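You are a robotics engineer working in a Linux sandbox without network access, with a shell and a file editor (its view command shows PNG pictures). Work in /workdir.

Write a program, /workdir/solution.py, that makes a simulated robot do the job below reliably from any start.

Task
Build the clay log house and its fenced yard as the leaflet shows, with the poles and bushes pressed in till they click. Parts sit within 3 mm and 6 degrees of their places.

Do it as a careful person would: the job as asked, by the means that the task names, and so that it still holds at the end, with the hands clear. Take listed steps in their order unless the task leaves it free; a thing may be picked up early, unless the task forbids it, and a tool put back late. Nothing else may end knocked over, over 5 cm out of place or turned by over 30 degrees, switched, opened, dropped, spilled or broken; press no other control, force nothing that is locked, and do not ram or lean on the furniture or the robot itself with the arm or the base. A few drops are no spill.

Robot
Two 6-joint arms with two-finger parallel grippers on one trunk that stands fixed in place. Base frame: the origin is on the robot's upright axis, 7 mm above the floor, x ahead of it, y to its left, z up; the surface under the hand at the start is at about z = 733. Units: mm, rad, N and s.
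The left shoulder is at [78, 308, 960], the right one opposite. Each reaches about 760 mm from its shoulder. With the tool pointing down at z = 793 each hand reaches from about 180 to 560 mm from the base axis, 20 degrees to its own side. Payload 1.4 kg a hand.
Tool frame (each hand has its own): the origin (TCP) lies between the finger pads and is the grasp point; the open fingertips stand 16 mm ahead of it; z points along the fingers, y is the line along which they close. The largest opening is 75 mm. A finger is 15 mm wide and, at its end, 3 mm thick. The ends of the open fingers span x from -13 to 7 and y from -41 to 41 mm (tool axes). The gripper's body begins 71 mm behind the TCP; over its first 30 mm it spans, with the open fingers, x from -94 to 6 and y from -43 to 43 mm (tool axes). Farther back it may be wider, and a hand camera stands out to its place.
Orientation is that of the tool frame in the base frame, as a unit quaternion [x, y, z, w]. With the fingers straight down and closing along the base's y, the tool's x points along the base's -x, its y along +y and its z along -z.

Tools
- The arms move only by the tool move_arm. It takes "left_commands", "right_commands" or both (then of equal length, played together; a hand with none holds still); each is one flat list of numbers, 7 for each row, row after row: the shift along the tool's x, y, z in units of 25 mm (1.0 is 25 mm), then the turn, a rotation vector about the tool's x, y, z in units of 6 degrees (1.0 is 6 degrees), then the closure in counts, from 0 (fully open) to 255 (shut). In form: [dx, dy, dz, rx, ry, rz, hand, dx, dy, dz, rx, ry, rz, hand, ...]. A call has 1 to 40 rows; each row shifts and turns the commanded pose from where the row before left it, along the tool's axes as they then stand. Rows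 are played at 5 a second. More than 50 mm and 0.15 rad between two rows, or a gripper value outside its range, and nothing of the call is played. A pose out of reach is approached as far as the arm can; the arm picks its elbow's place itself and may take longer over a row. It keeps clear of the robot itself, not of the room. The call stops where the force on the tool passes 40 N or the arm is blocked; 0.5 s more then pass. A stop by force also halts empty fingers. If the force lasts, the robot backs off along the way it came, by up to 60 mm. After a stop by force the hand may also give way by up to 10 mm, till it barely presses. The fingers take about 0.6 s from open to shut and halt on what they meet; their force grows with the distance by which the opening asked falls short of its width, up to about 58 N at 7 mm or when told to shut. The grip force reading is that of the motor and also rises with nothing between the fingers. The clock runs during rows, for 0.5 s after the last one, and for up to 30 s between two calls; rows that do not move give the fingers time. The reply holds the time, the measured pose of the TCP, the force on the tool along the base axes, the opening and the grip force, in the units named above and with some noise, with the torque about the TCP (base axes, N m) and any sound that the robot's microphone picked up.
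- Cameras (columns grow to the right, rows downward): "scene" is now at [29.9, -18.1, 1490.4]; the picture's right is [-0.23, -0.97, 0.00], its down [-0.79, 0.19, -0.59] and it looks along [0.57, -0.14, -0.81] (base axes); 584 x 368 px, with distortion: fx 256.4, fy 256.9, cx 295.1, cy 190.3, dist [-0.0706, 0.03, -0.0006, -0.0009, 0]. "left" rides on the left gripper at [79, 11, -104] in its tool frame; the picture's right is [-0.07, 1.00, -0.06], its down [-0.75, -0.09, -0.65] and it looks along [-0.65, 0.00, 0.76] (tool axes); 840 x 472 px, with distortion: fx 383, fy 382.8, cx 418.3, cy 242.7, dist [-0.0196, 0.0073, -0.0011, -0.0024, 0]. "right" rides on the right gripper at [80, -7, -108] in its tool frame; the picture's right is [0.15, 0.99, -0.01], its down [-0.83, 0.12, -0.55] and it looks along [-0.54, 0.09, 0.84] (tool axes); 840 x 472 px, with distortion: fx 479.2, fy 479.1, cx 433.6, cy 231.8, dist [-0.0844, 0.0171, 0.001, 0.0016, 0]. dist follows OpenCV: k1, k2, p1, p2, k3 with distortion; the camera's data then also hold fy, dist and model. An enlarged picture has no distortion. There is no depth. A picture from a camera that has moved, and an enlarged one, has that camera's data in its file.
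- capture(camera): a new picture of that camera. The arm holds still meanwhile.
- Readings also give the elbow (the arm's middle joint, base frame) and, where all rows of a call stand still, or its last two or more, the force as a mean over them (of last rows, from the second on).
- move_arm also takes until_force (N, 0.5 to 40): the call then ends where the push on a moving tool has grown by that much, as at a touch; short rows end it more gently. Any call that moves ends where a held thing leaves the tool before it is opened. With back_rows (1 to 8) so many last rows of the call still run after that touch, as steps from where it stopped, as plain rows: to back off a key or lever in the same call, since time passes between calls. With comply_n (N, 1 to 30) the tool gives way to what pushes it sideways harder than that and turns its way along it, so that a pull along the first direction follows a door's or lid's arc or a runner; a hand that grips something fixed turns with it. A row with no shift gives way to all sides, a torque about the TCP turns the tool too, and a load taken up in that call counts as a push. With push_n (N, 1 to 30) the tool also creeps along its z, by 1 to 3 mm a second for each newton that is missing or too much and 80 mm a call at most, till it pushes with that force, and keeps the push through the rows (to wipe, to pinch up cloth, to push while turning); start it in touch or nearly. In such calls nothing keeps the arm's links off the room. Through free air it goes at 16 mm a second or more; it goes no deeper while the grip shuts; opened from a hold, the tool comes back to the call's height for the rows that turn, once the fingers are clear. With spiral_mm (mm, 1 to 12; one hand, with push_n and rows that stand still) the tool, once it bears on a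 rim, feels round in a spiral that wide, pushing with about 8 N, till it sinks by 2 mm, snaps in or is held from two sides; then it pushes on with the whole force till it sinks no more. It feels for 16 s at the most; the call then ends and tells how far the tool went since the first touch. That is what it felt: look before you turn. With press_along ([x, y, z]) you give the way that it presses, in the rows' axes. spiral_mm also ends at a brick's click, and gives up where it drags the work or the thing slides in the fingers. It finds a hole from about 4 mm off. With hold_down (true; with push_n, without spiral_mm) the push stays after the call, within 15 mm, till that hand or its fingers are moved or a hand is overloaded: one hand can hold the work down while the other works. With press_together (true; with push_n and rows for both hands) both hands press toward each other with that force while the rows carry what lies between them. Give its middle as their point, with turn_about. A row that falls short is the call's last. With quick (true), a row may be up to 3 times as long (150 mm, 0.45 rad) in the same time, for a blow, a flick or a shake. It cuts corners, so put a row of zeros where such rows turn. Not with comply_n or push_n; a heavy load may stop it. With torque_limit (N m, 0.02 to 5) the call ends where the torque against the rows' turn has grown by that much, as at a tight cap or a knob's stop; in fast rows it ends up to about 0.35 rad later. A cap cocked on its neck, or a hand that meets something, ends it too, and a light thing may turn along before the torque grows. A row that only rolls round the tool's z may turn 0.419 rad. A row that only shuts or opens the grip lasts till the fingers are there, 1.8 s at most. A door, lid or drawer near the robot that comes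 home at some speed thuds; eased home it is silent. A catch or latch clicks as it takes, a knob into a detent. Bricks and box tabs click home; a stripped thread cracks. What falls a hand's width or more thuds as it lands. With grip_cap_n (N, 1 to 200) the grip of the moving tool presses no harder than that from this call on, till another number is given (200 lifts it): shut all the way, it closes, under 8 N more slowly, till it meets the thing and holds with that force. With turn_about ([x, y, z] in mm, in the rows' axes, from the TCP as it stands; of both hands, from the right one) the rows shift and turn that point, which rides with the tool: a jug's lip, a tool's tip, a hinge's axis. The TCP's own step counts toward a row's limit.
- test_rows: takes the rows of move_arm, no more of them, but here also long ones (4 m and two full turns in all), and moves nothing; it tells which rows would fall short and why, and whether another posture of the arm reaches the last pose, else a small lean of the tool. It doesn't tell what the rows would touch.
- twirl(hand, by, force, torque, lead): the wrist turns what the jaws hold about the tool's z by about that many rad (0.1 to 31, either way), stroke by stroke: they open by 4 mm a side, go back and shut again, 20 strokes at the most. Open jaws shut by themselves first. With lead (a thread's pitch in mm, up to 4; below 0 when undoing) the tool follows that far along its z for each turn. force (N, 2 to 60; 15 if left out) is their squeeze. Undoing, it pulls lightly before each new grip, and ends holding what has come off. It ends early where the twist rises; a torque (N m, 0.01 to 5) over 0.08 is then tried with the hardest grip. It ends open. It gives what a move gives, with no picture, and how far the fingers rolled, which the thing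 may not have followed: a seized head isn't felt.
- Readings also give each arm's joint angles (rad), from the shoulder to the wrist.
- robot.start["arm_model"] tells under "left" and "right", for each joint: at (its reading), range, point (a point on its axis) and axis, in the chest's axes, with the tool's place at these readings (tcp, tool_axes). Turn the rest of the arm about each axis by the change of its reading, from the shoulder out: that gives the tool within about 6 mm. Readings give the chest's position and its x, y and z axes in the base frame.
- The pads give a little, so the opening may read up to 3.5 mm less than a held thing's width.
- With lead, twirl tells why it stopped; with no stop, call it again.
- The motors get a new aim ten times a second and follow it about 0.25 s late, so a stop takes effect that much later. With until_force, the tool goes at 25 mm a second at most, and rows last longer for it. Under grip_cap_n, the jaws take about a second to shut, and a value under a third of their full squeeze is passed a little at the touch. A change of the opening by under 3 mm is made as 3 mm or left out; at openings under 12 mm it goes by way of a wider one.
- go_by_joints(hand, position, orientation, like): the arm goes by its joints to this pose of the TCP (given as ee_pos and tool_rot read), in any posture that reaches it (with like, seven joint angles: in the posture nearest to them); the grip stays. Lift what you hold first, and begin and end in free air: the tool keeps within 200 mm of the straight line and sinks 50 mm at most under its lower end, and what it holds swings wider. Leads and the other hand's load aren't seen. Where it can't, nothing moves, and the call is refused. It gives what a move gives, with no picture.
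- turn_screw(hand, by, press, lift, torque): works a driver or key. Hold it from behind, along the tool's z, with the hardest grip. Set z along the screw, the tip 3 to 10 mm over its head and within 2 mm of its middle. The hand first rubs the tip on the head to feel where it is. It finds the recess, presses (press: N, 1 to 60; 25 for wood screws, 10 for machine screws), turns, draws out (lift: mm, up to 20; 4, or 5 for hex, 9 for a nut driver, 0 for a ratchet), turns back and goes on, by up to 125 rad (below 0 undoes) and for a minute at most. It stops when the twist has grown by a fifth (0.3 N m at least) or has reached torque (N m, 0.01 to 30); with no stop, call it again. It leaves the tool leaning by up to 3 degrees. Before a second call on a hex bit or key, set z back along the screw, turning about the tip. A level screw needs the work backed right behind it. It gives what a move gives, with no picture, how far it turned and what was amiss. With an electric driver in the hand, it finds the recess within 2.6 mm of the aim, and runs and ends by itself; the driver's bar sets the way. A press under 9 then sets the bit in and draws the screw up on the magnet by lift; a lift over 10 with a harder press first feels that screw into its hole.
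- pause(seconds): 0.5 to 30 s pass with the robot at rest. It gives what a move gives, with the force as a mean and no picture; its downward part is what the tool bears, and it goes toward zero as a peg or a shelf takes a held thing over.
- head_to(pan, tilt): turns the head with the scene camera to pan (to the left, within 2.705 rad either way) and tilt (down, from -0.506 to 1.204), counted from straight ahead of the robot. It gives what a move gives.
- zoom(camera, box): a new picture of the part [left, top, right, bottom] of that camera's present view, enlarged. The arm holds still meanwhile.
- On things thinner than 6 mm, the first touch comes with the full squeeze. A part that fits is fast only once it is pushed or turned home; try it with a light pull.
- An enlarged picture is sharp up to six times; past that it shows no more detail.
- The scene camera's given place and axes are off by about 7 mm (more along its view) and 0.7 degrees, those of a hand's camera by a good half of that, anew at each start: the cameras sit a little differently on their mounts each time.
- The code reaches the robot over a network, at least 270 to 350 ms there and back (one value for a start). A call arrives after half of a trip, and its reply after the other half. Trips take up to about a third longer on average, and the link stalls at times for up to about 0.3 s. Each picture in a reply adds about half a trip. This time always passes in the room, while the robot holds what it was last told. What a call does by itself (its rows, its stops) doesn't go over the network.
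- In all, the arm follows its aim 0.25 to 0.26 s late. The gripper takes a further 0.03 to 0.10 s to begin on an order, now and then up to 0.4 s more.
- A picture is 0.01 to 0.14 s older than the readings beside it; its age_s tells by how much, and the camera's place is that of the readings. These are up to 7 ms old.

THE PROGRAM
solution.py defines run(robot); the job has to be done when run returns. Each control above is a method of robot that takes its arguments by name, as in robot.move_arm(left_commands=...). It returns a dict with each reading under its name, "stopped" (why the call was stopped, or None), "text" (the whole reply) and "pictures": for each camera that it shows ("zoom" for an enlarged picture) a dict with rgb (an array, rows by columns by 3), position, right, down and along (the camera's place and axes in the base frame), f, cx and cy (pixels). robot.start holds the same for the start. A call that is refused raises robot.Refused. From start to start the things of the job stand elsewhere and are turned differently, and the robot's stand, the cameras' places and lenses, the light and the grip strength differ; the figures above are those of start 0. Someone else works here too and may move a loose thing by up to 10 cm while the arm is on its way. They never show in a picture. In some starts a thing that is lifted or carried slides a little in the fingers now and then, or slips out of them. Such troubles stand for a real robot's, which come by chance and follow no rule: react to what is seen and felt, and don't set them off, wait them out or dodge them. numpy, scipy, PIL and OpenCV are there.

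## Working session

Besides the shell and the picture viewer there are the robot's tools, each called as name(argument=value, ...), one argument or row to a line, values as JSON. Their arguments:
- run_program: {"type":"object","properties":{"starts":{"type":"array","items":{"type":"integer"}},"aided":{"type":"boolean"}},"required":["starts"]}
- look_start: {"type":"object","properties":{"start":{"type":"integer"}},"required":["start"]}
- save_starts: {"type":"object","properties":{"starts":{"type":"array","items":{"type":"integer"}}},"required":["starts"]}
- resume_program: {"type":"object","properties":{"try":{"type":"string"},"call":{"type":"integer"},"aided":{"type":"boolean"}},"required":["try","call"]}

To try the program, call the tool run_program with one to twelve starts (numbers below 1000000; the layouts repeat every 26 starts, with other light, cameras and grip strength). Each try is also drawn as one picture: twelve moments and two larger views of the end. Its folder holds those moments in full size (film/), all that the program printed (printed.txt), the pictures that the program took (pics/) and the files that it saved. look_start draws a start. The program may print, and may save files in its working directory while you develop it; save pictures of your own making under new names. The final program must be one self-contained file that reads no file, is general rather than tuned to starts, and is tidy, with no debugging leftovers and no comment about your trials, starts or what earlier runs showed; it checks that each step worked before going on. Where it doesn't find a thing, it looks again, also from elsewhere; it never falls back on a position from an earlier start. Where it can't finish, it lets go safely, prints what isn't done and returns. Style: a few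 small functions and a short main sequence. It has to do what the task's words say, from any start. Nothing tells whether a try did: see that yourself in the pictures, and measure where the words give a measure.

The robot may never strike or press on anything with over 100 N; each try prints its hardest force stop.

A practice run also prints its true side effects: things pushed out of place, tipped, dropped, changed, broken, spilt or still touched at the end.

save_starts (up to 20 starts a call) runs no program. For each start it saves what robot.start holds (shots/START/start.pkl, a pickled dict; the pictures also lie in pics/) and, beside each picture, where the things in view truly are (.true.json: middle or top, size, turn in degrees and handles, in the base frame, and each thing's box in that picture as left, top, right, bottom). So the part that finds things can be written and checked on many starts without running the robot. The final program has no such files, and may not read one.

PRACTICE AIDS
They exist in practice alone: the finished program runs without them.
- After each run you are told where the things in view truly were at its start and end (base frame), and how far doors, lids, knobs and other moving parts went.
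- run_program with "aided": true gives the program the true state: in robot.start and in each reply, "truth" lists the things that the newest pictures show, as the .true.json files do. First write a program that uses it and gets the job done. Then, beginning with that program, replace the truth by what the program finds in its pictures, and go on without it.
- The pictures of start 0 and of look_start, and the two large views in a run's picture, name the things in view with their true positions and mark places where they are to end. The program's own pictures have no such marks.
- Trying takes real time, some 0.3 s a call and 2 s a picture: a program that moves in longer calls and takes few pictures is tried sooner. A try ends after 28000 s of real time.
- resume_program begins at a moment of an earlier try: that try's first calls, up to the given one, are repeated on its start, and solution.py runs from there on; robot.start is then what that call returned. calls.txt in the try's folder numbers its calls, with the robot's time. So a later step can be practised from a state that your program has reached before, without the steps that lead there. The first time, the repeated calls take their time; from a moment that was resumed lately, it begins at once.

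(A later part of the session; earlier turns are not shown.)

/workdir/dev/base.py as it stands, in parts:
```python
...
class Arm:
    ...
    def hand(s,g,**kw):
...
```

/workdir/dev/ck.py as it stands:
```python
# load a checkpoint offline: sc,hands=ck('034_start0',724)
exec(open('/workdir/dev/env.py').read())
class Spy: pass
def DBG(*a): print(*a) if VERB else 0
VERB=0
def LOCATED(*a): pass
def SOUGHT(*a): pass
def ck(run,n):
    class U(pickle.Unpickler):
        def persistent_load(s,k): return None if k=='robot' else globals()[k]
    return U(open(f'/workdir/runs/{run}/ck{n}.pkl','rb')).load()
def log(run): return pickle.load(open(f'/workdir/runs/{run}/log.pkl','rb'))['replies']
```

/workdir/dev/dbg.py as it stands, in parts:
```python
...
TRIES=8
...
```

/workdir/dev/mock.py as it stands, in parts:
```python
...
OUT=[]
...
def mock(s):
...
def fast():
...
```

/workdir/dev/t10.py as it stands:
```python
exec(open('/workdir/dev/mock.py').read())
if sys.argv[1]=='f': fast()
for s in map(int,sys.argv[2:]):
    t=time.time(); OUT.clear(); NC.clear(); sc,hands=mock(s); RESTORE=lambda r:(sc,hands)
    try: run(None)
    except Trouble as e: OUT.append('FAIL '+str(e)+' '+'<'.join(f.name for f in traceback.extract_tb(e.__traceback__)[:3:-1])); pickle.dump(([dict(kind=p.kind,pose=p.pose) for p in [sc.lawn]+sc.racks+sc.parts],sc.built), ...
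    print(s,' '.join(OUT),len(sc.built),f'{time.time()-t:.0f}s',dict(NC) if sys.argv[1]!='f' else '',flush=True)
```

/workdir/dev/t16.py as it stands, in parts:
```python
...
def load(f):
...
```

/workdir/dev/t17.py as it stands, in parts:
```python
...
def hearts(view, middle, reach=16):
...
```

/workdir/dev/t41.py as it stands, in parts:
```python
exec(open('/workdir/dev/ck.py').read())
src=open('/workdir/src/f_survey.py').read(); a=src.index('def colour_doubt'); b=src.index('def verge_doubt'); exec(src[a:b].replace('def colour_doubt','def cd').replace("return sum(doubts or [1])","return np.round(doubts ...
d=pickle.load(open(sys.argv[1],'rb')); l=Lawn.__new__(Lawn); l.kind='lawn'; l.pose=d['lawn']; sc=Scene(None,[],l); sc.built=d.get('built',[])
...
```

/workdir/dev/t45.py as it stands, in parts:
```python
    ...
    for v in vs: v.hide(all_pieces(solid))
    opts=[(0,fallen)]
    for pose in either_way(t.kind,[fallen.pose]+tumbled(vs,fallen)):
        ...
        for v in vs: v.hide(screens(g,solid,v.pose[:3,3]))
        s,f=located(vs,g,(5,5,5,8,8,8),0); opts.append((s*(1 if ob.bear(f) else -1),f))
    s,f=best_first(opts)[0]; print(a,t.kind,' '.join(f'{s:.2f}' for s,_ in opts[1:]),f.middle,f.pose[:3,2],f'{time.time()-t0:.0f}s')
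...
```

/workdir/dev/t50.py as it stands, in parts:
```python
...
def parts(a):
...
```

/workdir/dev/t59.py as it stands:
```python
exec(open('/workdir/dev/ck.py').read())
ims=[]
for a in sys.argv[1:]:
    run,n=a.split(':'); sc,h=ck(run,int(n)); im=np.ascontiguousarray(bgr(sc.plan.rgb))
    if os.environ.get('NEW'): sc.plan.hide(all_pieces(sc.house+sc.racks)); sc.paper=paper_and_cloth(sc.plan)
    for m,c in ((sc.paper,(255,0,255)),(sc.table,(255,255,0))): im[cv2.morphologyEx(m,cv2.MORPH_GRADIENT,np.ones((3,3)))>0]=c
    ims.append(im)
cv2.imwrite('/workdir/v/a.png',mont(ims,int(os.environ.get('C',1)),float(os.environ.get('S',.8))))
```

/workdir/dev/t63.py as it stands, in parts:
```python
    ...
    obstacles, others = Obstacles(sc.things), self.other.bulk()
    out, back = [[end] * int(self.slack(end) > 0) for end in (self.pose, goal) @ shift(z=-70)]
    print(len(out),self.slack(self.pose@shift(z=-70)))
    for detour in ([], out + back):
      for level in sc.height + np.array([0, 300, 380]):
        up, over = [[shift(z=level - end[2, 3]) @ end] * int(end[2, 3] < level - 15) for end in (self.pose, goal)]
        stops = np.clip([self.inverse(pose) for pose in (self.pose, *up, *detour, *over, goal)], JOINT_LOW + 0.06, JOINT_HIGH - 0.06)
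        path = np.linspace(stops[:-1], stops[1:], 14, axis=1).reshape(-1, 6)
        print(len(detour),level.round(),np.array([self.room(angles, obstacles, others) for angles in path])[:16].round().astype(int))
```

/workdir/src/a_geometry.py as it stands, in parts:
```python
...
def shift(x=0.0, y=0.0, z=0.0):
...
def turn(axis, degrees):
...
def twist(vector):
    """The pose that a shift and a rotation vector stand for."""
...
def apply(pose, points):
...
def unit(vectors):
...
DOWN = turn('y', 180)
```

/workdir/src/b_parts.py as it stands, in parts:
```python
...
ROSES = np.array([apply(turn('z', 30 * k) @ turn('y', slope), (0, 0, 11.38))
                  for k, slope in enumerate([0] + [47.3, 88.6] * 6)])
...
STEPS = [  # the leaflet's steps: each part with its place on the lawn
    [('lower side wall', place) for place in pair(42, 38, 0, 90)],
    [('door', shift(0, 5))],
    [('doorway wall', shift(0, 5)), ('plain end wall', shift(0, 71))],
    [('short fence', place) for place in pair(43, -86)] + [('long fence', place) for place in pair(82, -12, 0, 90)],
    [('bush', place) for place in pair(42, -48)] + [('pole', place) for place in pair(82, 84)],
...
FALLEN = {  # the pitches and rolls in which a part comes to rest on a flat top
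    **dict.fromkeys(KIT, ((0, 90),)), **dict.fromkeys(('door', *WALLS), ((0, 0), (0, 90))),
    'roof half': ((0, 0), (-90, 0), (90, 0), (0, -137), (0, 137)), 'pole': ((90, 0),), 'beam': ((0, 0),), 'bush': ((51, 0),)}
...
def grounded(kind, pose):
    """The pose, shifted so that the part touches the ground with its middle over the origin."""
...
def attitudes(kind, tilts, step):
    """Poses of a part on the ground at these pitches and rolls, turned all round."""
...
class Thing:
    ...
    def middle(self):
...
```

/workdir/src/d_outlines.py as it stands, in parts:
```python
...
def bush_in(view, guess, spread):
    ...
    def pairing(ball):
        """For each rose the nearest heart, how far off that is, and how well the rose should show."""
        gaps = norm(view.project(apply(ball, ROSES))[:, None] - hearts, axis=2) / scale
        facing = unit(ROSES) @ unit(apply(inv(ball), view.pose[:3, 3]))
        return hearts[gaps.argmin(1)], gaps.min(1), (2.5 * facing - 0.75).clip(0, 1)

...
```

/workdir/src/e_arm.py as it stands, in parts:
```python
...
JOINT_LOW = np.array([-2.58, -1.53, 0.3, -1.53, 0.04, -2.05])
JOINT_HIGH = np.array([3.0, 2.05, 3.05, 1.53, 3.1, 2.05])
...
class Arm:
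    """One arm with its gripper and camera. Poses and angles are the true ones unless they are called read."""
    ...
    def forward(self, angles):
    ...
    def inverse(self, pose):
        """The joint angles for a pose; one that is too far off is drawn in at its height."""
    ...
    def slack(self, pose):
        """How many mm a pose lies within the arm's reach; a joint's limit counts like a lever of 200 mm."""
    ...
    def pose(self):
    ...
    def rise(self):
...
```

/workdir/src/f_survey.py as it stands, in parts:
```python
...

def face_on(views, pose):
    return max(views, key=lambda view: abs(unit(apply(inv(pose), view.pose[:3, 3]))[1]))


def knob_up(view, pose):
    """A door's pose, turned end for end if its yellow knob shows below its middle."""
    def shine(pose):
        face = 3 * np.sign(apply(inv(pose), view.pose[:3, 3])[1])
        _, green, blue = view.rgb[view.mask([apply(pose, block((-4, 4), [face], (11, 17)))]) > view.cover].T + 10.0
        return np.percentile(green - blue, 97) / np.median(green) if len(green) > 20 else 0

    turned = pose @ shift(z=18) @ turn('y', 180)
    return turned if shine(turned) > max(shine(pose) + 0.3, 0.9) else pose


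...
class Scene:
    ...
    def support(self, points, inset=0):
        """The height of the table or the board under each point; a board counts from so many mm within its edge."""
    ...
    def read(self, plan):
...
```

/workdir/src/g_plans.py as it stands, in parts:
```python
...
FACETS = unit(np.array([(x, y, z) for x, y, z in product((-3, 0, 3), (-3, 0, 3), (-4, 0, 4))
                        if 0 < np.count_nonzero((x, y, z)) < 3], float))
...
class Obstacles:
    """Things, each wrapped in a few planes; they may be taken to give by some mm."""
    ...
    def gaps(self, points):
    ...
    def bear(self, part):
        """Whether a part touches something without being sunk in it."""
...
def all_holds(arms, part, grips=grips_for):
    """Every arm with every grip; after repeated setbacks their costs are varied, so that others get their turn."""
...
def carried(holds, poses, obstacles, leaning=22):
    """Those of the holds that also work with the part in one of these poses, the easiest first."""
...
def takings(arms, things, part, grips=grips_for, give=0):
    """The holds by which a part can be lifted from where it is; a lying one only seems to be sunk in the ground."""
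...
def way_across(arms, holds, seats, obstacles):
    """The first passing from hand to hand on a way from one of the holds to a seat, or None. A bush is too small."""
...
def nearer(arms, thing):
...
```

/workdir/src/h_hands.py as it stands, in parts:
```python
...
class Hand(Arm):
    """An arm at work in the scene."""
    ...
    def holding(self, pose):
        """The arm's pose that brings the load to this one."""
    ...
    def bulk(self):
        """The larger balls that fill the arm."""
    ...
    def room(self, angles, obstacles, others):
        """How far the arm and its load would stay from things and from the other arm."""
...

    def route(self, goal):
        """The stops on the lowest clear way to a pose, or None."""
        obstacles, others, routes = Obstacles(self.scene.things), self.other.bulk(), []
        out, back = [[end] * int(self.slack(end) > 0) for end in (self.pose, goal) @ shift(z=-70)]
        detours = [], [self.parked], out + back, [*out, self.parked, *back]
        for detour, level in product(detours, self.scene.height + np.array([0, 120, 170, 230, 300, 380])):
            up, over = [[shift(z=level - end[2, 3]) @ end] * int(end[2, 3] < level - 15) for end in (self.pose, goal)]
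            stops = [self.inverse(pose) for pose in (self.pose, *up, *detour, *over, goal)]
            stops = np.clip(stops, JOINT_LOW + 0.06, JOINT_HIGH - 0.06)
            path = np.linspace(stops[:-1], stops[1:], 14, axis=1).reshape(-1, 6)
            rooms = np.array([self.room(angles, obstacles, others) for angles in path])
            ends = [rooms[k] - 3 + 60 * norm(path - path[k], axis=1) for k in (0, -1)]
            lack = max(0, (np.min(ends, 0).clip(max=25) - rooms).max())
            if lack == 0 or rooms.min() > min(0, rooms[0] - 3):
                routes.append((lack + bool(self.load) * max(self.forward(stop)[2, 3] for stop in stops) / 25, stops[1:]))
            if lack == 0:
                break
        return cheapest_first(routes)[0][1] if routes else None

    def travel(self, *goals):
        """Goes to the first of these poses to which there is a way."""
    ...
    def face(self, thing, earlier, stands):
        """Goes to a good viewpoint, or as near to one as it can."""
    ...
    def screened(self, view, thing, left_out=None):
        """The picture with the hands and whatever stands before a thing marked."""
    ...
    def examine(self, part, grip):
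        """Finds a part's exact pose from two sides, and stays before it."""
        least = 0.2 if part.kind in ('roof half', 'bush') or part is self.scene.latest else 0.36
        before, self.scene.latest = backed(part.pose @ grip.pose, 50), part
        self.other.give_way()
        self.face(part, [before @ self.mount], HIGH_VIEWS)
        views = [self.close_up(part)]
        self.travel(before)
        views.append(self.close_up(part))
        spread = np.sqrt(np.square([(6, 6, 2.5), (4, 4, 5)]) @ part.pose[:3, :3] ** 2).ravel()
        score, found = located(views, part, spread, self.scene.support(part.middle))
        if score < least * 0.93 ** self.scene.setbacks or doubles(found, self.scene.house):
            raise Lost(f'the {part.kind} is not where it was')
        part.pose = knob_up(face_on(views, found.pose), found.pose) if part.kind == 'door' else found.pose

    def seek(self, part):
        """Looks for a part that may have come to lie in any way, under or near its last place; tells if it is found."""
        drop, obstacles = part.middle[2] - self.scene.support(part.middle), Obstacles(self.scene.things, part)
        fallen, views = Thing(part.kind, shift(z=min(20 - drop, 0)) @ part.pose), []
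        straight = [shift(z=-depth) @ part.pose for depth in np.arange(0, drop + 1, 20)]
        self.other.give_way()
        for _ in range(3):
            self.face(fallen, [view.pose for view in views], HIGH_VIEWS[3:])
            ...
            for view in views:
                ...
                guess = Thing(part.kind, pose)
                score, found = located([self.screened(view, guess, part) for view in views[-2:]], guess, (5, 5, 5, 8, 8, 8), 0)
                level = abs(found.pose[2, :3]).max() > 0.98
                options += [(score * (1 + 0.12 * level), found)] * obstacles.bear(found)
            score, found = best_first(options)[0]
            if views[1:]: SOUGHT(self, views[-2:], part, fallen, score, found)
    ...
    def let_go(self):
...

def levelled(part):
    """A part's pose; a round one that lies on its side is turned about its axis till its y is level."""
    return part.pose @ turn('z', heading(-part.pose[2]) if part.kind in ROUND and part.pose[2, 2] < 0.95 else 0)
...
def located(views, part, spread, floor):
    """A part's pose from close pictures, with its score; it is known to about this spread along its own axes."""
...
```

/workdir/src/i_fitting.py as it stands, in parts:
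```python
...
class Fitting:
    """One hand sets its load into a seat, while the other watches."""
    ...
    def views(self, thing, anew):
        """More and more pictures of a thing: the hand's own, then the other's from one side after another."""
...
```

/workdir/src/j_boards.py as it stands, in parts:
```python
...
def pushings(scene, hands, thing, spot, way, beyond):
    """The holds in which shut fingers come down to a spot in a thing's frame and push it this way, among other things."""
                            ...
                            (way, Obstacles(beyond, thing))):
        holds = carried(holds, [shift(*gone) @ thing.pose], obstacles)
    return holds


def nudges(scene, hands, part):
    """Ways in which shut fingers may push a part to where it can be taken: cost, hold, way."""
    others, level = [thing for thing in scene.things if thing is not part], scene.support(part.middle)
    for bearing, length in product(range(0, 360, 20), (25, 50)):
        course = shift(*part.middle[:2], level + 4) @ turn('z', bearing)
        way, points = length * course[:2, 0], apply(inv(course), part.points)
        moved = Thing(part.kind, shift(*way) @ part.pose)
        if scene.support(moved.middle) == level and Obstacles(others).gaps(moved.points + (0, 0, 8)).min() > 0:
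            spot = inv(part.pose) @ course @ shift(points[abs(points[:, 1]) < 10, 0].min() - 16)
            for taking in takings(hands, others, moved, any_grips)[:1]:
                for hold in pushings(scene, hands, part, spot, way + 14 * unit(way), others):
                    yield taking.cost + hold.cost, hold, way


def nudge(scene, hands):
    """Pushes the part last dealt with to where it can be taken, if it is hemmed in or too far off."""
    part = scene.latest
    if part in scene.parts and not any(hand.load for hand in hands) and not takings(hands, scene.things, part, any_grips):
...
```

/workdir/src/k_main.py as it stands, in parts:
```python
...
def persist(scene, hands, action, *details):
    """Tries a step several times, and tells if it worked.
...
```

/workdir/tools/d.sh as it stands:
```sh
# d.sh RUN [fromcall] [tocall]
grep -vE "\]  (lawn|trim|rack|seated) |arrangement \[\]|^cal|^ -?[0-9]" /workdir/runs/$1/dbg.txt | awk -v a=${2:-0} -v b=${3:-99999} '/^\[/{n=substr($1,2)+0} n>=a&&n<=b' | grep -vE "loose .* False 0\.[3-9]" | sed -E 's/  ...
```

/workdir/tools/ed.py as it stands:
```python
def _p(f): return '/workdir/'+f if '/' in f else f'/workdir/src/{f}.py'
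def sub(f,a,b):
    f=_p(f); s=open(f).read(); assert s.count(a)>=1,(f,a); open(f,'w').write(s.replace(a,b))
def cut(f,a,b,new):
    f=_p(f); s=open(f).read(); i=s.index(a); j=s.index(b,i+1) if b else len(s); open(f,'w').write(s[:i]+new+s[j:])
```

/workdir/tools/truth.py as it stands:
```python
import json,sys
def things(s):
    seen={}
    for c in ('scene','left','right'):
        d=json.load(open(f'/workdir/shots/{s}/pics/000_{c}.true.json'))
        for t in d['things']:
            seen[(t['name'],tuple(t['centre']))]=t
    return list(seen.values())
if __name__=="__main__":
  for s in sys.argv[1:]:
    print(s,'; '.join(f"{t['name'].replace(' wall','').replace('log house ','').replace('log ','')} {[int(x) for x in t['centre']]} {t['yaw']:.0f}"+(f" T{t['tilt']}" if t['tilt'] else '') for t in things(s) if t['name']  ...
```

```bash
cd /workdir && cat > /tmp/e.py <<'E'
exec(open('/workdir/tools/ed.py').read())
sub('h_hands','''        out, back = [[end] * int(self.slack(end) > 0) for end in (self.pose, goal) @ shift(z=-70)]
        detours = [], [self.parked], out + back, [*out, self.parked, *back]
        for detour, level in product(detours, self.scene.height + np.array([0, 120, 170, 230, 300, 380])):
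            up, over = [[shift(z=level - end[2, 3]) @ end] * int(end[2, 3] < level - 15) for end in (self.pose, goal)]
            stops = [self.inverse(pose) for pose in (self.pose, *up, *detour, *over, goal)]
            stops = np.clip(stops, JOINT_LOW + 0.06, JOINT_HIGH - 0.06)
''','''        if self.slack(goal) < -25 or self.room(self.inverse(goal), obstacles, others) < -10:
            DBG('REFUSED', self.slack(goal), self.room(self.inverse(goal), obstacles, others))
            return None
        for detour in self.detours(goal):
            stops = np.clip([self.inverse(pose) for pose in (self.pose, *detour, goal)], JOINT_LOW + 0.06, JOINT_HIGH - 0.06)
''')
sub('h_hands','''    def route(self, goal):
''','''    def detours(self, goal):
        """Lists of poses by way of which the tool may go to a goal, the plainest and lowest first."""
        out, back = [[end] * int(self.slack(end) > 0) for end in (self.pose, goal) @ shift(z=-70)]
        for between in [], [self.parked], out + back, [*out, self.parked, *back]:
            for level in self.scene.height + np.array([0, 120, 170, 230, 300, 380]):
                up, over = [[shift(z=level - end[2, 3]) @ end] * int(end[2, 3] < level - 15) for end in (self.pose, goal)]
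                yield up + between + over
        for end, way in product((self.pose, goal), FACETS):
            if self.slack(aside := shift(*90 * way) @ end) > 0:
                yield [aside]

    def route(self, goal):
''')
sub('f_survey','''    return turned if shine(turned) > max(shine(pose) + 0.3, 0.9) else pose
''','''    return turned if facing(view, pose) > 0.4 and shine(turned) > max(shine(pose) + 0.3, 0.9) else pose
''')
sub('f_survey','''def face_on(views, pose):
    return max(views, key=lambda view: abs(unit(apply(inv(pose), view.pose[:3, 3]))[1]))
''','''def facing(view, pose):
    """How squarely a camera looks at a part's face."""
    return abs(unit(apply(inv(pose), view.pose[:3, 3]))[1])


def face_on(views, pose):
    return max(views, key=lambda view: facing(view, pose))
''')
sub('h_hands','''        part.pose = knob_up(face_on(views, found.pose), found.pose) if part.kind == 'door' else found.pose
''','''        part.pose = found.pose
        if part.kind == 'door' and not self.other.load:
            part.pose = knob_up(face_on(views, part.pose), part.pose)
''')
sub('d_outlines','''        facing = unit(ROSES) @ unit(apply(inv(ball), view.pose[:3, 3]))
        return hearts[gaps.argmin(1)], gaps.min(1), (2.5 * facing - 0.75).clip(0, 1)''','''        frontal = unit(ROSES) @ unit(apply(inv(ball), view.pose[:3, 3]))
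        return hearts[gaps.argmin(1)], gaps.min(1), (2.5 * frontal - 0.75).clip(0, 1)''')
E
python3 /tmp/e.py; python3 - <<'E'
exec(open('/workdir/dev/ck.py').read())
for run,n in (('047_start52',301),('047_start57',989)):
    sc,hands=ck(run,n); self=hands[1]; t0=time.time(); st=self.route(self.parked); print(time.time()-t0)
    stops=np.vstack([self.angles,st]); path = np.linspace(stops[:-1], stops[1:], 14, axis=1).reshape(-1, 6)
    print([self.forward(a)[:3,3].round() for a in stops],np.array([self.room(a, Obstacles(sc.things), self.other.bulk()) for a in path]).round().astype(int))
E
W=170 tools/d.sh 047_start56 | grep -v ckpt | awk '/DROPPED long/{f=1} /===== bush/{f=0} /DROPPED pole/{f=1} f' | grep -vE "landed|probed|pushed|surveyed; missing \[\]" | sed -E 's/( 0\.[0-9]{2}){3,}//; s/next_move.*//' | head -50; echo;  W=170 tools/d.sh 047_start58 | grep -v ckpt | awk '/DROPPED long/{f=1} f' | grep -vE "landed|probed|pushed|surveyed; missing \[\]" | sed -E 's/( 0\.[0-9]{2}){3,}//; s/next_move.*//' | head -24
```

```text
0.6318151950836182
[array([360., 114., 990.]), array([360.,  24., 990.]), array([ 330., -301., 1190.])] [13 14 15 16 16 17 18 19 21 22 24 26 28 30 30 21 15 14 21 25 33 45 60 72 71 70 69 68]
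0.642528772354126
[array([370.,   5., 969.]), array([370., -85., 969.]), array([ 330., -298., 1190.])] [ 9  9 10 11 12 13 15 16 18 20 22 24 26 29 29 22 15 13 20 25 34 46 59 71 71 70 70 69]
[752] DROPPED long fence 0.0 [475.1 381.7 858.6]
[752] TROUBLE Trouble('the held thing left the tool') _dropping < place_part | 
[762] sought #47 long fence 0.57 [475.4 370.7 794.4 121.6 -131.6 -1.3] true[3.4 0.2 9.3] yaw 0 tilt 0/179
[782] located #48 long fence 0.64 [5.1 0.9 -1.8 0 -0.6 -0.3] true[-4.4 1.4 1.2] yaw 0 tilt 0/1
[785] gripped [-0.2 -1 -0.2 -0.2 -0.1 -0.1] 5.5
[786] fetched long fence left 0.19
[792] located #49 long fence 0.63 [-1.6 -0.1 1.1 0.2 -0.2 -0 ] true[-0.5 -0.1 0.2] yaw 0 tilt 1/1
[803] located #50 long fence 0.64 [-0.3 0.5 0.5 -0.2 0.2 -0.1] true[0.2 -0.4 -0 ] yaw 0 tilt 0/0
[803] ===== long fence
[803] TROUBLE Stuck('no long fence can be brought to its place') 
[809] sought #51 long fence 0.56 [475.2 370.7 794.5 122 -131.9 0.2] true[3.2 0.4 9.4] yaw 0 tilt 0/180
[824] TROUBLE Stuck('no long fence can be brought to its place') 
[828] sought #52 long fence 0.63 [475.4 370.7 793.8 121.5 -131.7 -1.6] true[3.4 0.1 8.7] yaw 0 tilt 0/179
[843] TROUBLE Stuck('no long fence can be brought to its place') 
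[847] sought #53 long fence 0.63 [475.3 370.7 794 121.6 -132.1 -0.6] true[3.3 0.2 8.9] yaw 0 tilt 0/179
[862] arrangement [('yard rack', array([-20, 0]))]
[862] ===== drag yard rack [-20 0] left pole [-20 0.]
[868] located #54 pole 0.45 [2.6 -2.4 1.8 -1.5 0 3.2] 
[872] gripped [-0.1 0.5 1.1 0 -0 0 ] 11.0
[874] hauled [-20 0.] [-26.1 -1.2 -0.3 -0.2 1.6 0.3] [0.6, -0.5, 2.0]
[898] located #55 long fence 0.62 [3.5 1.6 -0.6 1.1 -0.5 -0.4] true[-3.4 0.2 0.1] yaw 0 tilt 0/1
[902] gripped [0 -0.5 -0.2 0.2 0.2 -0 ] 5.7
[903] fetched long fence left 0.76
[909] located #56 long fence 0.64 [-1.4 -0.1 -1.2 0.2 0.1 -0.3] true[0.2 -0.3 -0.1] yaw 1 tilt 1/1
[920] located #57 long fence 0.64 [-0.6 0.3 1.2 -0.3 0.5 -0.1] true[0.4 -0.5 -0.7] yaw 0 tilt 0/1
[1087] DROPPED pole 0.0 [551.2 335.9 867.8]
[1087] TROUBLE Trouble('the held thing left the tool') _dropping < place_part | 
[1097] sought #73 pole 0.37 [682.2 257.8 751.9 -62.8 73.9 58.6] 
[1116] located #74 pole 0.65 [5.4 -3.6 -2.9 -0.1 -0.3 7.3] 
[1123] gripped [2.1 -0.8 2.3 0.2 -0 -0.2] 10.8
[1124] fetched pole left 0.52
[1130] located #75 pole 0.63 [-2.9 2 2.6 0.9 0.2 -0 ] 
[1146] ===== pole
[1146] TROUBLE Stuck('no pole can be brought to its place') 
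[1152] sought #76 pole 0.46 [681.5 256.4 754.7 -61.8 73.4 58.5] 
[1167] TROUBLE Stuck('no pole can be brought to its place') 
[1171] sought #77 pole 0.47 [681.9 256.2 754.4 -60.5 75.1 60 ] 
[1186] TROUBLE Stuck('no pole can be brought to its place') 
[1190] sought #78 pole 0.42 [694.1 259.9 750.4 -64.3 80 55.1] 
[1205] TROUBLE Stuck('no pole can be brought to its place') 
[1209] sought #79 pole 0.41 [680.9 258.4 758.8 -60.1 73 62.7] 
[1224] TROUBLE Stuck('no pole can be brought to its place') 
[1228] sought #80 pole 0.44 [680.9 258.2 757.1 -61 71.2 63.9] 
[1243] TROUBLE Stuck('no pole can be brought to its place') 
[1247] sought #81 pole 0.42 [693.2 260.3 748.5 -62.4 78.6 56.6] 
[1262] TROUBLE Stuck('no pole can be brought to its place') 
[1266] sought #82 pole 0.33 [675.7 258 757.8 -62.4 69.8 64.6] 
[1281] TROUBLE Stuck('no pole can be brought to its place') 

[613] DROPPED long fence 0.0 [504.9 -203.6 849.5]
[613] TROUBLE Trouble('the held thing left the tool') _dropping < place_part | 
[623] sought #40 long fence 0.51 [506.2 -186.8 780.5 129.3 -124.1 0.2] true[-1.6 -2.6 3.5] yaw 0 tilt 0/179
[642] located #41 long fence 0.59 [5.1 -4.7 -2.8 3 -0 0.6] true[-4.6 6.2 3 ] yaw -0 tilt 0/0
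[645] gripped [0.3 1.5 0.9 0.1 -0 0.2] 5.7
[646] fetched long fence right 0.07
[652] located #42 long fence 0.68 [-1.4 0.3 -1.7 -0 -0.9 -0.3] true[0.1 -0.1 0.9] yaw -1 tilt 1/2
[663] located #43 long fence 0.64 [0.5 -0.2 0.3 -0.5 -0.1 -0.5] true[0.2 -0 1.2] yaw 1 tilt 0/0
[663] ===== long fence
[663] TROUBLE Stuck('no long fence can be brought to its place') 
[669] sought #44 long fence 0.64 [505.2 -186.8 780.8 128.8 -123.7 -0.6] true[-1.6 -2.8 3.8] yaw 0 tilt 0/179
[684] TROUBLE Stuck('no long fence can be brought to its place') 
[688] sought #45 long fence 0.64 [505.4 -186.6 780.7 128.9 -123.5 -1.1] true[-1.4 -2.7 3.6] yaw -0 tilt 0/178
[703] TROUBLE Stuck('no long fence can be brought to its place') 
[707] sought #46 long fence 0.65 [505.4 -186.7 780.8 128.9 -123.5 -1 ] true[-1.5 -2.8 3.7] yaw -0 tilt 0/178
[722] TROUBLE Stuck('no long fence can be brought to its place') 
[726] sought #47 long fence 0.65 [505.5 -186.8 780.8 129 -123.6 -0.7] true[-1.6 -2.6 3.7] yaw -0 tilt 0/179
[741] TROUBLE Stuck('no long fence can be brought to its place') 
[745] sought #48 long fence 0.65 [505.1 -186.5 780.9 -124.1 -129.5 2.1] true[1.3 2.9 3.8] yaw -0 tilt 0/179
[760] TROUBLE Stuck('no long fence can be brought to its place') 
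[764] sought #49 long fence 0.52 [505.8 -186.4 780.1 124.6 129.6 -1 ] true[1.2 2 3.1] yaw 0 tilt 0/179
[779] TROUBLE Stuck('no long fence can be brought to its place') 
[783] sought #50 long fence 0.52 [505.9 -186.5 780.2 -124.6 -129.8 1.2] true[1.3 2 3.1] yaw 0 tilt 0/179
[798] TROUBLE Stuck('no long fence can be brought to its place') 
```

```bash
cd /workdir && cat > /tmp/e.py <<'E'
exec(open('/workdir/tools/ed.py').read())
sub('h_hands','''                score, found = located([self.screened(view, guess, part) for view in views[-2:]], guess, (5, 5, 5, 8, 8, 8), 0)
                level = abs(found.pose[2, :3]).max() > 0.98
                options += [(score * (1 + 0.12 * level), found)] * obstacles.bear(found)
''','''                score, found = located([self.screened(view, guess, part) for view in views[-2:]], guess,
                                       (5, 5, 5, 8, 8, 8), self.scene.support(guess.middle))
                options += [(score * likelihood(found), found)] * obstacles.bear(found)
''')
sub('h_hands','''def levelled(part):
''','''def likelihood(part):
    """A part most often comes to rest level, and seldom upside down."""
    return 1 + 0.12 * (abs(part.pose[2, :3]).max() > 0.98) - 0.35 * (part.pose[2, 2] < -0.9 and part.kind != 'bush')


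def levelled(part):
''')
sub('j_boards','''        holds = carried(holds, [shift(*gone) @ thing.pose], obstacles)
    return holds''','''        holds = carried(holds, [shift(*gone) @ thing.pose], obstacles, 50)
    return holds''')
cut('j_boards','def nudges','def nudge(','''def nudges(scene, hands, part):
    """Ways in which shut fingers may push a part to where it can be taken, or else nearer: cost, hold, way."""
    others, level = [thing for thing in scene.things if thing is not part], scene.support(part.middle)
    for bearing, length in product(range(0, 360, 20), (25, 50)):
        course = shift(*part.middle[:2], level + 4) @ turn('z', bearing)
        way, points = length * course[:2, 0], apply(inv(course), part.points)
        moved = Thing(part.kind, shift(*way) @ part.pose)
        if scene.support(moved.middle) == level and Obstacles(others).gaps(moved.points + (0, 0, 8)).min() > 0:
            costs = [hold.cost for hold in takings(hands, others, moved, any_grips)]
            cost = min(costs + [norm(moved.middle - nearer(hands, part).shoulder)])
            for lean in (0, 20, 40):
                spot = inv(part.pose) @ course @ shift(points[abs(points[:, 1]) < 10, 0].min() - 16 - lean / 5)
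                for hold in pushings(scene, hands, part, spot @ turn('y', lean), way + 14 * unit(way), others):
                    yield cost + hold.cost, hold, way


''')
E
python3 /tmp/e.py; python3 dev/t61.py 047_start56:1167 047_start56:1205 043_start54:1303; sed -i 's/s,f=located(vs,g,(5,5,5,8,8,8),0); opts.append((s\*/s,f=located(vs,g,(5,5,5,8,8,8),sup(g.middle)); opts.append((likelihood(f)*s*/; s/^    opts=\[(0,fallen)\]/    S=Scene.__new__(Scene); S.lawn=next(x for x in th if x.kind=="lawn"); S.racks=[x for x in th if "rack" in x.kind]; S.height=th[0].pose[2,3]; sup=S.support; opts=[(0,fallen)]/' dev/t45.py; python3 dev/t45.py 047_start56:47 047_start56:52 047_start58:40 047_start58:44 047_start56:16 043_start55:9 | cut -c1-200; python3 dev/t59.py 047_start56:1167 >/dev/null
```

```text
047_start56:1167 no pole can be brought to its place
  1s
  nudges 102 [(np.float64(628.1), array([-47.,  17.]))] 3s
047_start56:1205 no pole can be brought to its place
  1s
  nudges 0 [] 0s
043_start54:1303 no gable can be brought to its place
  0s
  nudges 386 [(np.float64(4.5), array([-47., -17.]))] 3s
047_start56:47 long fence 0.59 -0.39 -0.40 -0.17 -0.18 0.16 0.16 -0.13 -0.15 0.36 0.61 0.55 0.39 0.30 0.33 0.27 -0.31 0.30 0.36 [474.68 371.2  776.31] [0.01 0.01 1.  ] 23s
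047_start56:52 long fence 0.43 -0.38 -0.39 0.16 0.16 0.15 -0.15 0.17 -0.13 0.66 0.66 0.43 0.43 0.35 0.33 -0.30 0.39 0.42 -0.45 [474.69 371.22 775.61] [ 0.01 -0.    1.  ] 23s
047_start58:40 long fence 0.48 -0.31 -0.36 -0.18 -0.26 0.24 0.27 0.14 -0.16 0.35 0.54 0.54 0.35 0.35 0.40 0.27 0.41 0.35 0.35 [ 506.34 -187.36  762.4 ] [0.02 0.01 1.  ] 23s
047_start58:44 long fence 0.43 -0.20 -0.40 -0.37 0.22 -0.14 -0.24 0.16 -0.16 0.70 0.43 0.42 0.70 0.43 0.33 0.35 0.34 -0.29 0.42 [ 504.33 -186.66  762.82] [0.02 0.01 1.  ] 22s
047_start56:16 door 0.56 0.58 0.58 0.58 0.58 0.43 0.43 -0.44 -0.43 0.41 0.39 0.67 0.63 0.40 0.64 0.58 0.39 0.59 0.40 [497.89 565.97 774.07] [0.34 0.18 0.93] 13s
043_start55:9 lower side wall 0.66 0.79 0.80 0.26 -0.10 0.16 0.12 -0.05 -0.12 0.79 0.80 0.70 0.63 0.24 0.19 0.73 0.23 0.17 0.26 [455.06 492.76 762.18] [-0.01 -0.02  1.  ] 19s
```

View /workdir/v/a.png

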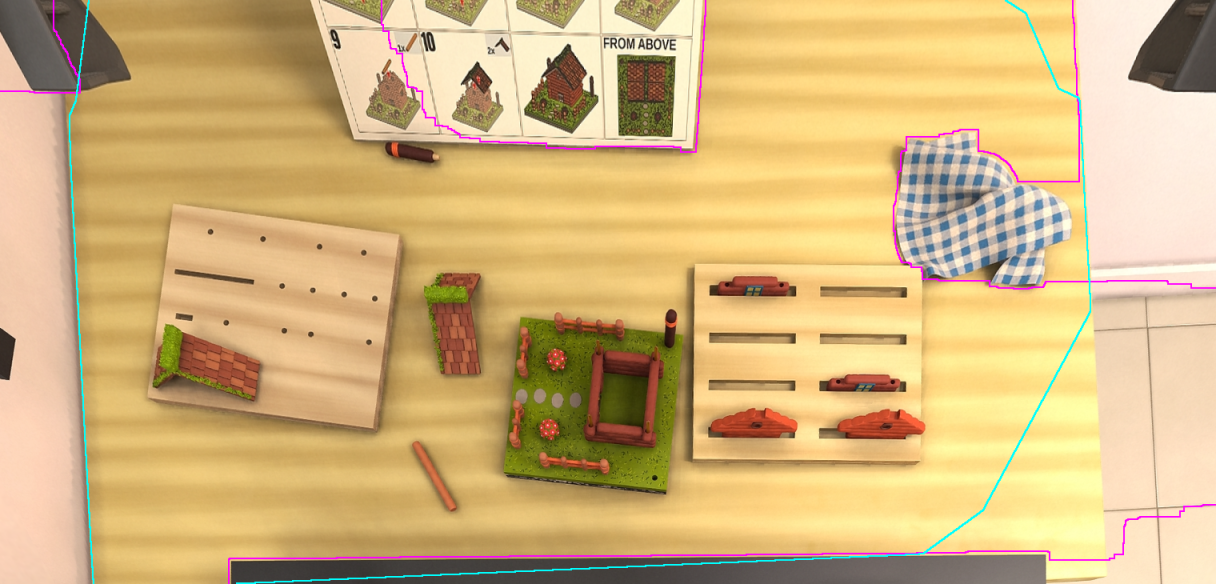

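```bash
cd /workdir && cat dev/t21.py; cat tools/all.sh; cat dev/env.py | head -30
```

```text
# mock: a part has fallen; can it be brought to its seat?
exec(open('/workdir/dev/mock.py').read())
Fitting.insert=lambda s:s.hand.travel(s.hand.holding(shift(z=60)@s.seat)); Fitting.release=lambda s:s.hand.let_go()
ALL=list(chain(*STEPS))
for s in map(int,sys.argv[1:]):
    sc,hands=mock(s); _t,_e=Hand.travel,Hand.examine; i_,r_=Fitting.insert,Fitting.release; fast(); bring_near(sc,hands); Hand.travel,Hand.examine=_t,_e; Fitting.insert,Fitting.release=i_,r_
    rs=np.random.RandomState(s)
    for kind,place in ALL:
        part=[p for p in sc.parts if p.kind==kind][0]; a,b=part.middle,(sc.lawn.pose@place)[:3,3]; ob=Obstacles(sc.things,part)
        for _ in range(500):
            rests=attitudes(kind,FALLEN[kind],5); xy=(a+(b-a)*rs.uniform(0,1.2)+rs.normal(0,35,3)); part.pose=shift(*xy[:2],sc.support(xy))@rests[rs.randint(len(rests))]
            if ob.gaps(part.points+(0,0,2)).min()>1 and np.ptp(sc.support(part.points))==0: break
        part.known=1; OUT.clear(); t=time.time(); n=len(sc.built); keep=[p for p in sc.parts if p is not part]; p0=part.pose
        try: place_part(sc,hands,kind,place)
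        except Trouble as e:
            OUT.append('FAIL '+str(e)+' '+'<'.join(f.name for f in traceback.extract_tb(e.__traceback__)[:0:-1]))
            if part in sc.parts: OUT.append(f'takings {Counter(h.arm.name for h in takings(hands,sc.things,part,any_grips))}')
            sc.parts=keep; sc.built.append((kind,place))
            for h in hands: h.load=None; h.opening=h.width=75; h.rise()
        print(s,kind,xy[:2].round(),round(sc.support(xy)-sc.height),p0[2,:3].round(1),' '.join(OUT),f'{time.time()-t:.0f}s',flush=True)
export OMP_NUM_THREADS=1 OPENBLAS_NUM_THREADS=1; cd /workdir
(python3 dev/t10.py $1 0 1 2 3 4 5 6 7 8 9 > /tmp/s0.txt 2>&1 &  python3 dev/t10.py $1 10 11 12 13 14 15 16 17 18 19 > /tmp/s1.txt 2>&1; wait); cat /tmp/s0.txt /tmp/s1.txt | grep -v "looking again"
import glob,pickle,time,sys,os
for f in sorted(glob.glob('/workdir/src/*.py')): exec(compile(open(f).read(),f,'exec'))
sys.path.insert(0,'/workdir/tools'); from geo import loadpics,bgr,mont
np.set_printoptions(precision=2, suppress=True, linewidth=200)
class RB:
    def __init__(s,start): s.start=start
def mkarms(s=0):
    rb=RB(pickle.load(open(f'/workdir/shots/{s}/start.pkl','rb'))); return [Hand(rb,n) for n in ('left','right')]
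class Replay:
    class Refused(Exception): pass
    def __init__(s,d):
        s.D=pickle.load(open(d+'/log.pkl','rb')); s.start=s.D['start']; s.n=0
        s.files=[f for f in sorted(glob.glob(d+'/pics/*.png'),key=lambda f:int(os.path.basename(f).split('_')[0])) if not os.path.basename(f).startswith('000_')]; s.k=0
    def __getattr__(s,name):
        def call(**kw):
            n,k,r=s.D['replies'][s.n]
            if name=='go_by_joints' and n!=name: raise s.Refused()
            assert n==name,(s.n,n,name); s.n+=1
            for p in r.get('pictures',{}).values(): p['rgb']=bgr(cv2.imread(s.files[s.k])); s.k+=1
            return r
        return call
from truth import things
KIND={'log gable':'gable','plank door':'door','ridge beam':'beam','corner pole':'pole','rose bush':'bush'}
def truthparts(s,lawn):
    th=things(s); t=[t for t in th if 'lawn' in t['name']][0]; W=lawn@inv(shift(*np.array(t['centre'])-[0,0,21])@turn('z',t['yaw'])); out=[]
    for t in th:
        k=KIND.get(t['name'],t['name'])
        if k not in SHAPES: continue
        P=np.vstack([p for v in SHAPES[k].values() for p in v]); c=(P.max(0)+P.min(0))/2
        out.append((k,W@shift(*t['centre'])@turn('z',t['yaw']-(90 if k=='roof half' else 0))@shift(*-c),t['tilt']))
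```

```bash
cd /workdir && cat dev/mock.py | cut -c1-260
```

```text
exec(open('/workdir/dev/env.py').read())
import traceback
OUT=[]
def DBG(*a):
    if a[0]=='===== pass': OUT.append('pass:'+a[1])
    if a[0]=='===== push': OUT.append(f'push:{a[1][:4]}{a[2].astype(int).tolist()}'.replace(' ',''))
    elif a[0]=='===== drag': OUT.append(f'{a[1][:4]}/{a[4][:3]}{a[5].astype(int).tolist()}'.replace(' ',''))
def SOUND(r): return ''
def CKPT(*a): pass
def LOCATED(*a): pass
def TROUBLE(t): OUT.append('TROUBLE '+str(t))
NC=Counter(); RESUME=1; TRIES=3; STATE={}
def _jump(self,angles):
    NC['jump']+=1
    if ((angles<JOINT_LOW)|(angles>JOINT_HIGH)).any(): print('LIMIT',angles)
    self.read=self.command=self.forward(angles)
def _play(self,path,**o):
    NC['play']+=1; NC['rows']+=len(path); self.read=self.command=self.forward(path[-1]); self.width=max(self.opening,getattr(self,'want',0)); self.clicks=1
def _look(self,point,radius):
    NC['look']+=1; return View(np.zeros((475,840,3),np.uint8),self.lens,self.pose@self.mount)
Arm.jump=_jump; Arm.play=_play; Arm.look=_look; Arm.straining=lambda s,a,f:np.zeros(6); LAG=LAG*0+1e-6
_g=Hand.grasp
def g(self,thing,grip,*a): self.want=grip.width; return _g(self,thing,grip,*a)
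Hand.grasp=g
_ld=Hand.lay_down
def ld(self,pose): OUT.append(f'lay:{self.load.kind[:5]}{pose[:2,3].astype(int).tolist()}'.replace(' ','')); _ld(self,pose); self.scene.parts[-1].known=1
Hand.lay_down=ld
def located(views,part,*a):
    if part.kind=='bush' and len(views)>1 and not hasattr(part,'known'): part.known=1; return 1,Thing('bush',shift(*(part.pose@BALL_MIDDLE)[:3,3]-(0,0,12))@turn('z',RS.uniform(0,360))@ball_lying())
    return 1,Thing(part.kind,part.pose)
Scene.survey=lambda s,*a:None
def look_again(*a): pass
Scene.track=lambda s,b:None
def mock(s):
    global RS; RS=np.random.RandomState(s)
    sc=mkscene(s); hands=sc.hands=mkarms(s); sc.lawn.seen_in=lambda v:sc.lawn.pose; sc.homes={r.kind:r.pose for r in sc.racks+[sc.lawn]}
    for h,o in zip(hands,hands[::-1]): h.rise(); h.scene,h.other=sc,o
    return sc,hands
def fast():
    def tr(self,*goals): self.read=self.command=goals[0]
    Hand.travel=tr
    def ex(self,part,grip):
        self.scene.latest=part
        if part.kind=='bush' and not hasattr(part,'known'): part.known=1; part.pose=shift(*(part.pose@BALL_MIDDLE)[:3,3]-(0,0,12))@turn('z',RS.uniform(0,360))@ball_lying()
    Hand.examine=ex
    Fitting.insert=lambda s:s.hand.travel(s.hand.holding(s.seat)); Fitting.release=lambda s:s.hand.let_go()
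```

```bash
cd /workdir && cat > dev/t64.py <<'E'
# mock: a part has fallen near its pick place; whole recovery with routes
exec(open('/workdir/dev/mock.py').read())
Fitting.insert=lambda s:s.hand.travel(s.hand.holding(shift(z=60)@s.seat)); Fitting.release=lambda s:s.hand.let_go()
ALL=list(chain(*STEPS)); TRIES=6; Hand.seek=lambda s,p:True
_D=DBG
def DBG(*a):
    _D(*a)
    if a[0]=='===== nudge': OUT.append(f'nudge{a[2].astype(int).tolist()}')
    if a[0]=='REFUSED': OUT.append(f'REFUSED{a[1]:.0f},{a[2]:.0f}')
def TROUBLE(t): OUT.append('T:'+'<'.join(f.name for f in traceback.extract_tb(t.__traceback__)[:0:-1][:3]))
_loc=located
def located(views,part,*a):
    s,f=_loc(views,part,*a); return s,Thing(f.kind,f.pose@twist(RS.normal(0,1,6)*(1.2,1.2,1.2,1,1,1)))
_j=Arm.jump; WORST=[99]
def jump(self,angles):
    if getattr(self,'scene',None):
        ob,ot=Obstacles(self.scene.things),self.other.bulk()
        WORST[0]=min(WORST[0],*(self.room(a,ob,ot) for a in np.linspace(self.angles,angles,20)[1:]))
    _j(self,angles)
Arm.jump=jump
import builtins
def print(*a,**k):
    if 'looking again' not in str(a[0]): builtins.print(*a,**k)
for s in map(int,sys.argv[1:]):
    sc,hands=mock(s%20); _t,_e=Hand.travel,Hand.examine; i_,r_=Fitting.insert,Fitting.release; fast(); persist(sc,hands,bring_near); Hand.travel,Hand.examine=_t,_e; Fitting.insert,Fitting.release=i_,r_
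    rs=np.random.RandomState(s); done=set()
    for kind,place in ALL:
        part=[p for p in sc.parts if p.kind==kind][-1]; a=part.middle; ob=Obstacles(sc.things,part); old=part.pose; first=[p.kind for p in sc.parts].count(kind)==2
        if first:
            sc.parts.remove([p for p in sc.parts if p.kind==kind][rs.randint(2)]); sc.built.append((kind,place)); continue
        for _ in range(500):
            rests=attitudes(kind,FALLEN[kind][-1:] if kind!='roof half' else FALLEN[kind],5); xy=a+rs.normal(0,25,3); part.pose=shift(*xy[:2],sc.support(xy))@rests[rs.randint(len(rests))]
            if ob.gaps(part.points+(0,0,2)).min()>0: break
        part.known=1; OUT.clear(); t=time.time(); keep=[p for p in sc.parts if p is not part]; p0=part.pose; WORST[0]=99; sc.latest=part
        if not persist(sc,hands,place_part,kind,place):
            OUT.append('FAIL'); sc.parts=[p for p in sc.parts if p.kind!=kind]; sc.built.append((kind,place)); sc.margin=15
            for h in hands: h.load=None; h.opening=h.width=75; h.rise()
        print(s,kind,xy[:2].round(),round(sc.support(xy)-sc.height),p0[2,:3].round(1),' '.join(OUT),f'room {WORST[0]:.0f} {time.time()-t:.0f}s',flush=True)
E
export OMP_NUM_THREADS=1 OPENBLAS_NUM_THREADS=1; (python3 dev/t64.py 0 1 2 3 4 5 6 7 8 9 > /tmp/f0.txt 2>&1 & python3 dev/t64.py 10 11 12 13 14 15 16 17 18 19 > /tmp/f1.txt 2>&1; wait); cat /tmp/f0.txt /tmp/f1.txt | wc -l
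```

```text
Still running in the background as job /tmp/bash_jobs.1000/ea1991a8e9f2 (pid 14207).
```

```bash
cd /workdir && cat /tmp/f0.txt /tmp/f1.txt > /tmp/f.txt; wc -l < /tmp/f.txt; grep -E "FAIL|T:|REFUSED|Error|room -([6-9]|[0-9]{2})" /tmp/f.txt | sed 's/next_move<<lambda><fetch/nm/g' | cut -c1-260; grep -oE "room -?[0-9]+" /tmp/f.txt | awk '{print int($2/5)*5}' | sort -n | uniq -c | tr '\n' ';'
```

```text
240
0 door [482. 318.] 14 [0. 1. 0.] lay:roof[300,240] lay:door[531,330] pass:left room -6 33s
1 door [ 440. -452.] 0 [0. 1. 0.] lay:door[289,-472] lay:door[289,-472] lay:door[289,-472] lay:door[289,-472] lay:door[289,-472] T:place_part lay:door[289,-472] lay:door[289,-472] lay:door[289,-472] lay:door[285,-474] lay:door[285,-474] T:place_part lay:door[2
2 pole [ 384. -153.] 0 [-1.  0.  0.] T:nm T:nm nudge[25, 0] T:nm T:nm T:nm T:nm FAIL room 14 13s
10 pole [620. 207.] 14 [-1.  0.  0.] T:nm lay:windo[285,375] T:best_pull<drag<bring_near T:nm T:best_pull<drag<bring_near nudge[-46, 17] pass:left room 18 12s
10 beam [596. 357.] 14 [0. 0. 1.] T:nm T:best_pull<drag<bring_near nudge[-50, 0] room 39 6s
17 door [535. 226.] 14 [0. 1. 0.] lay:door[516,90] lay:door[534,90] lay:door[531,90] lay:door[516,90] lay:door[534,90] T:place_part lay:door[531,90] lay:door[516,90] lay:door[534,90] lay:door[531,90] lay:door[531,90] T:place_part lay:door[516,90] lay:door[534,
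      1 -5;     34 0;     54 5;     45 10;     46 15;     22 20;     19 25;      9 30;      5 35;      3 40;      2 45;
```

```bash
cd /workdir && grep -E "^(1|17) door" /tmp/f.txt | rev | cut -c1-100 | rev; cat > dev/t65.py <<'E'
src=open('/workdir/dev/t64.py').read()
a,b=src.split('for s in map(int')
exec(a)
_rh=resting_hold; N=[0]
def resting_hold(scene,hand,seats=()):
    kind, obstacles = hand.load.kind, Obstacles(scene.things)
    hanging = grounded(kind, DOWN @ hand.load.pose)
    if kind=='door':
        cand=[hold for hold in all_holds(scene.hands, hand.held, any_grips) if seats and hold.grip.cost < 5 and (hanging @ hold.grip.pose)[2, 2] < -0.8]
        print('held',hand.name,hand.grip.width,hand.grip.pose[:3,3].round(),hand.grip.pose[:3,2].round(2),'hanging',hanging[2,:3].round(2))
        print('  ',[(h.arm.name[0],h.grip.width,int(h.grip.pose[2,3]),h.grip.pose[:3,2].round(1).tolist()) for h in cand if way_across(scene.hands,[h],seats,obstacles)],len(cand))
        N[0]+=1
        if N[0]>2: sys.exit()
    return _rh(scene,hand,seats)
exec('for s in map(int'+b)
E
python3 dev/t65.py 1 | cut -c1-900; python3 dev/t65.py 17 | cut -c1-900
```

```text
1 lower side wall [477. 229.] 14 [0. 1. 0.] pass:left room 4 2s
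held right 34 [ 3. 12.  9.] [-0.26 -0.97  0.  ] hanging [ 0.26  0.97 -0.  ]
   [('l', 20, -6, [-0.0, -1.0, 0.3]), ('l', 20, -6, [-0.0, -1.0, 0.3]), ('l', 20, -9, [-0.0, -0.9, 0.5]), ('l', 20, 25, [-0.0, -0.9, -0.5]), ('r', 20, -6, [-0.0, -1.0, 0.3]), ('r', 20, -6, [-0.0, -1.0, 0.3]), ('r', 20, -9, [-0.0, -0.9, 0.5]), ('r', 20, 25, [-0.0, -0.9, -0.5])] 60
held right 34 [ 7. 12.  9.] [-0.5  -0.87  0.  ] hanging [ 0.5   0.87 -0.  ]
   [('l', 20, -6, [-0.0, -1.0, 0.3]), ('l', 20, -6, [-0.0, -1.0, 0.3]), ('r', 20, -6, [-0.0, -1.0, 0.3]), ('r', 20, -6, [-0.0, -1.0, 0.3])] 44
held right 34 [ 7. 12.  9.] [-0.5  -0.87  0.  ] hanging [ 0.5   0.87 -0.  ]
   [('l', 20, -6, [-0.0, -1.0, 0.3]), ('l', 20, -6, [-0.0, -1.0, 0.3]), ('r', 20, -6, [-0.0, -1.0, 0.3]), ('r', 20, -6, [-0.0, -1.0, 0.3])] 44
17 lower side wall [ 373. -254.] 14 [0. 1. 0.] pass:right room 4 2s
held left 34 [-10.  10.   9.] [ 0.71 -0.71 -0.  ] hanging [-0.71  0.71  0.  ]
   [] 20
held left 34 [-7. 12.  9.] [ 0.5  -0.87  0.  ] hanging [-0.5   0.87 -0.  ]
   [('l', 20, -6, [-0.0, -1.0, 0.3]), ('l', 20, -6, [-0.0, -1.0, 0.3]), ('r', 20, -6, [-0.0, -1.0, 0.3]), ('r', 20, -6, [-0.0, -1.0, 0.3])] 44
held left 34 [-12.   7.   9.] [ 0.87 -0.5  -0.  ] hanging [-0.87  0.5   0.  ]
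   [] 20bash: rev: command not found
bash: rev: command not found
```

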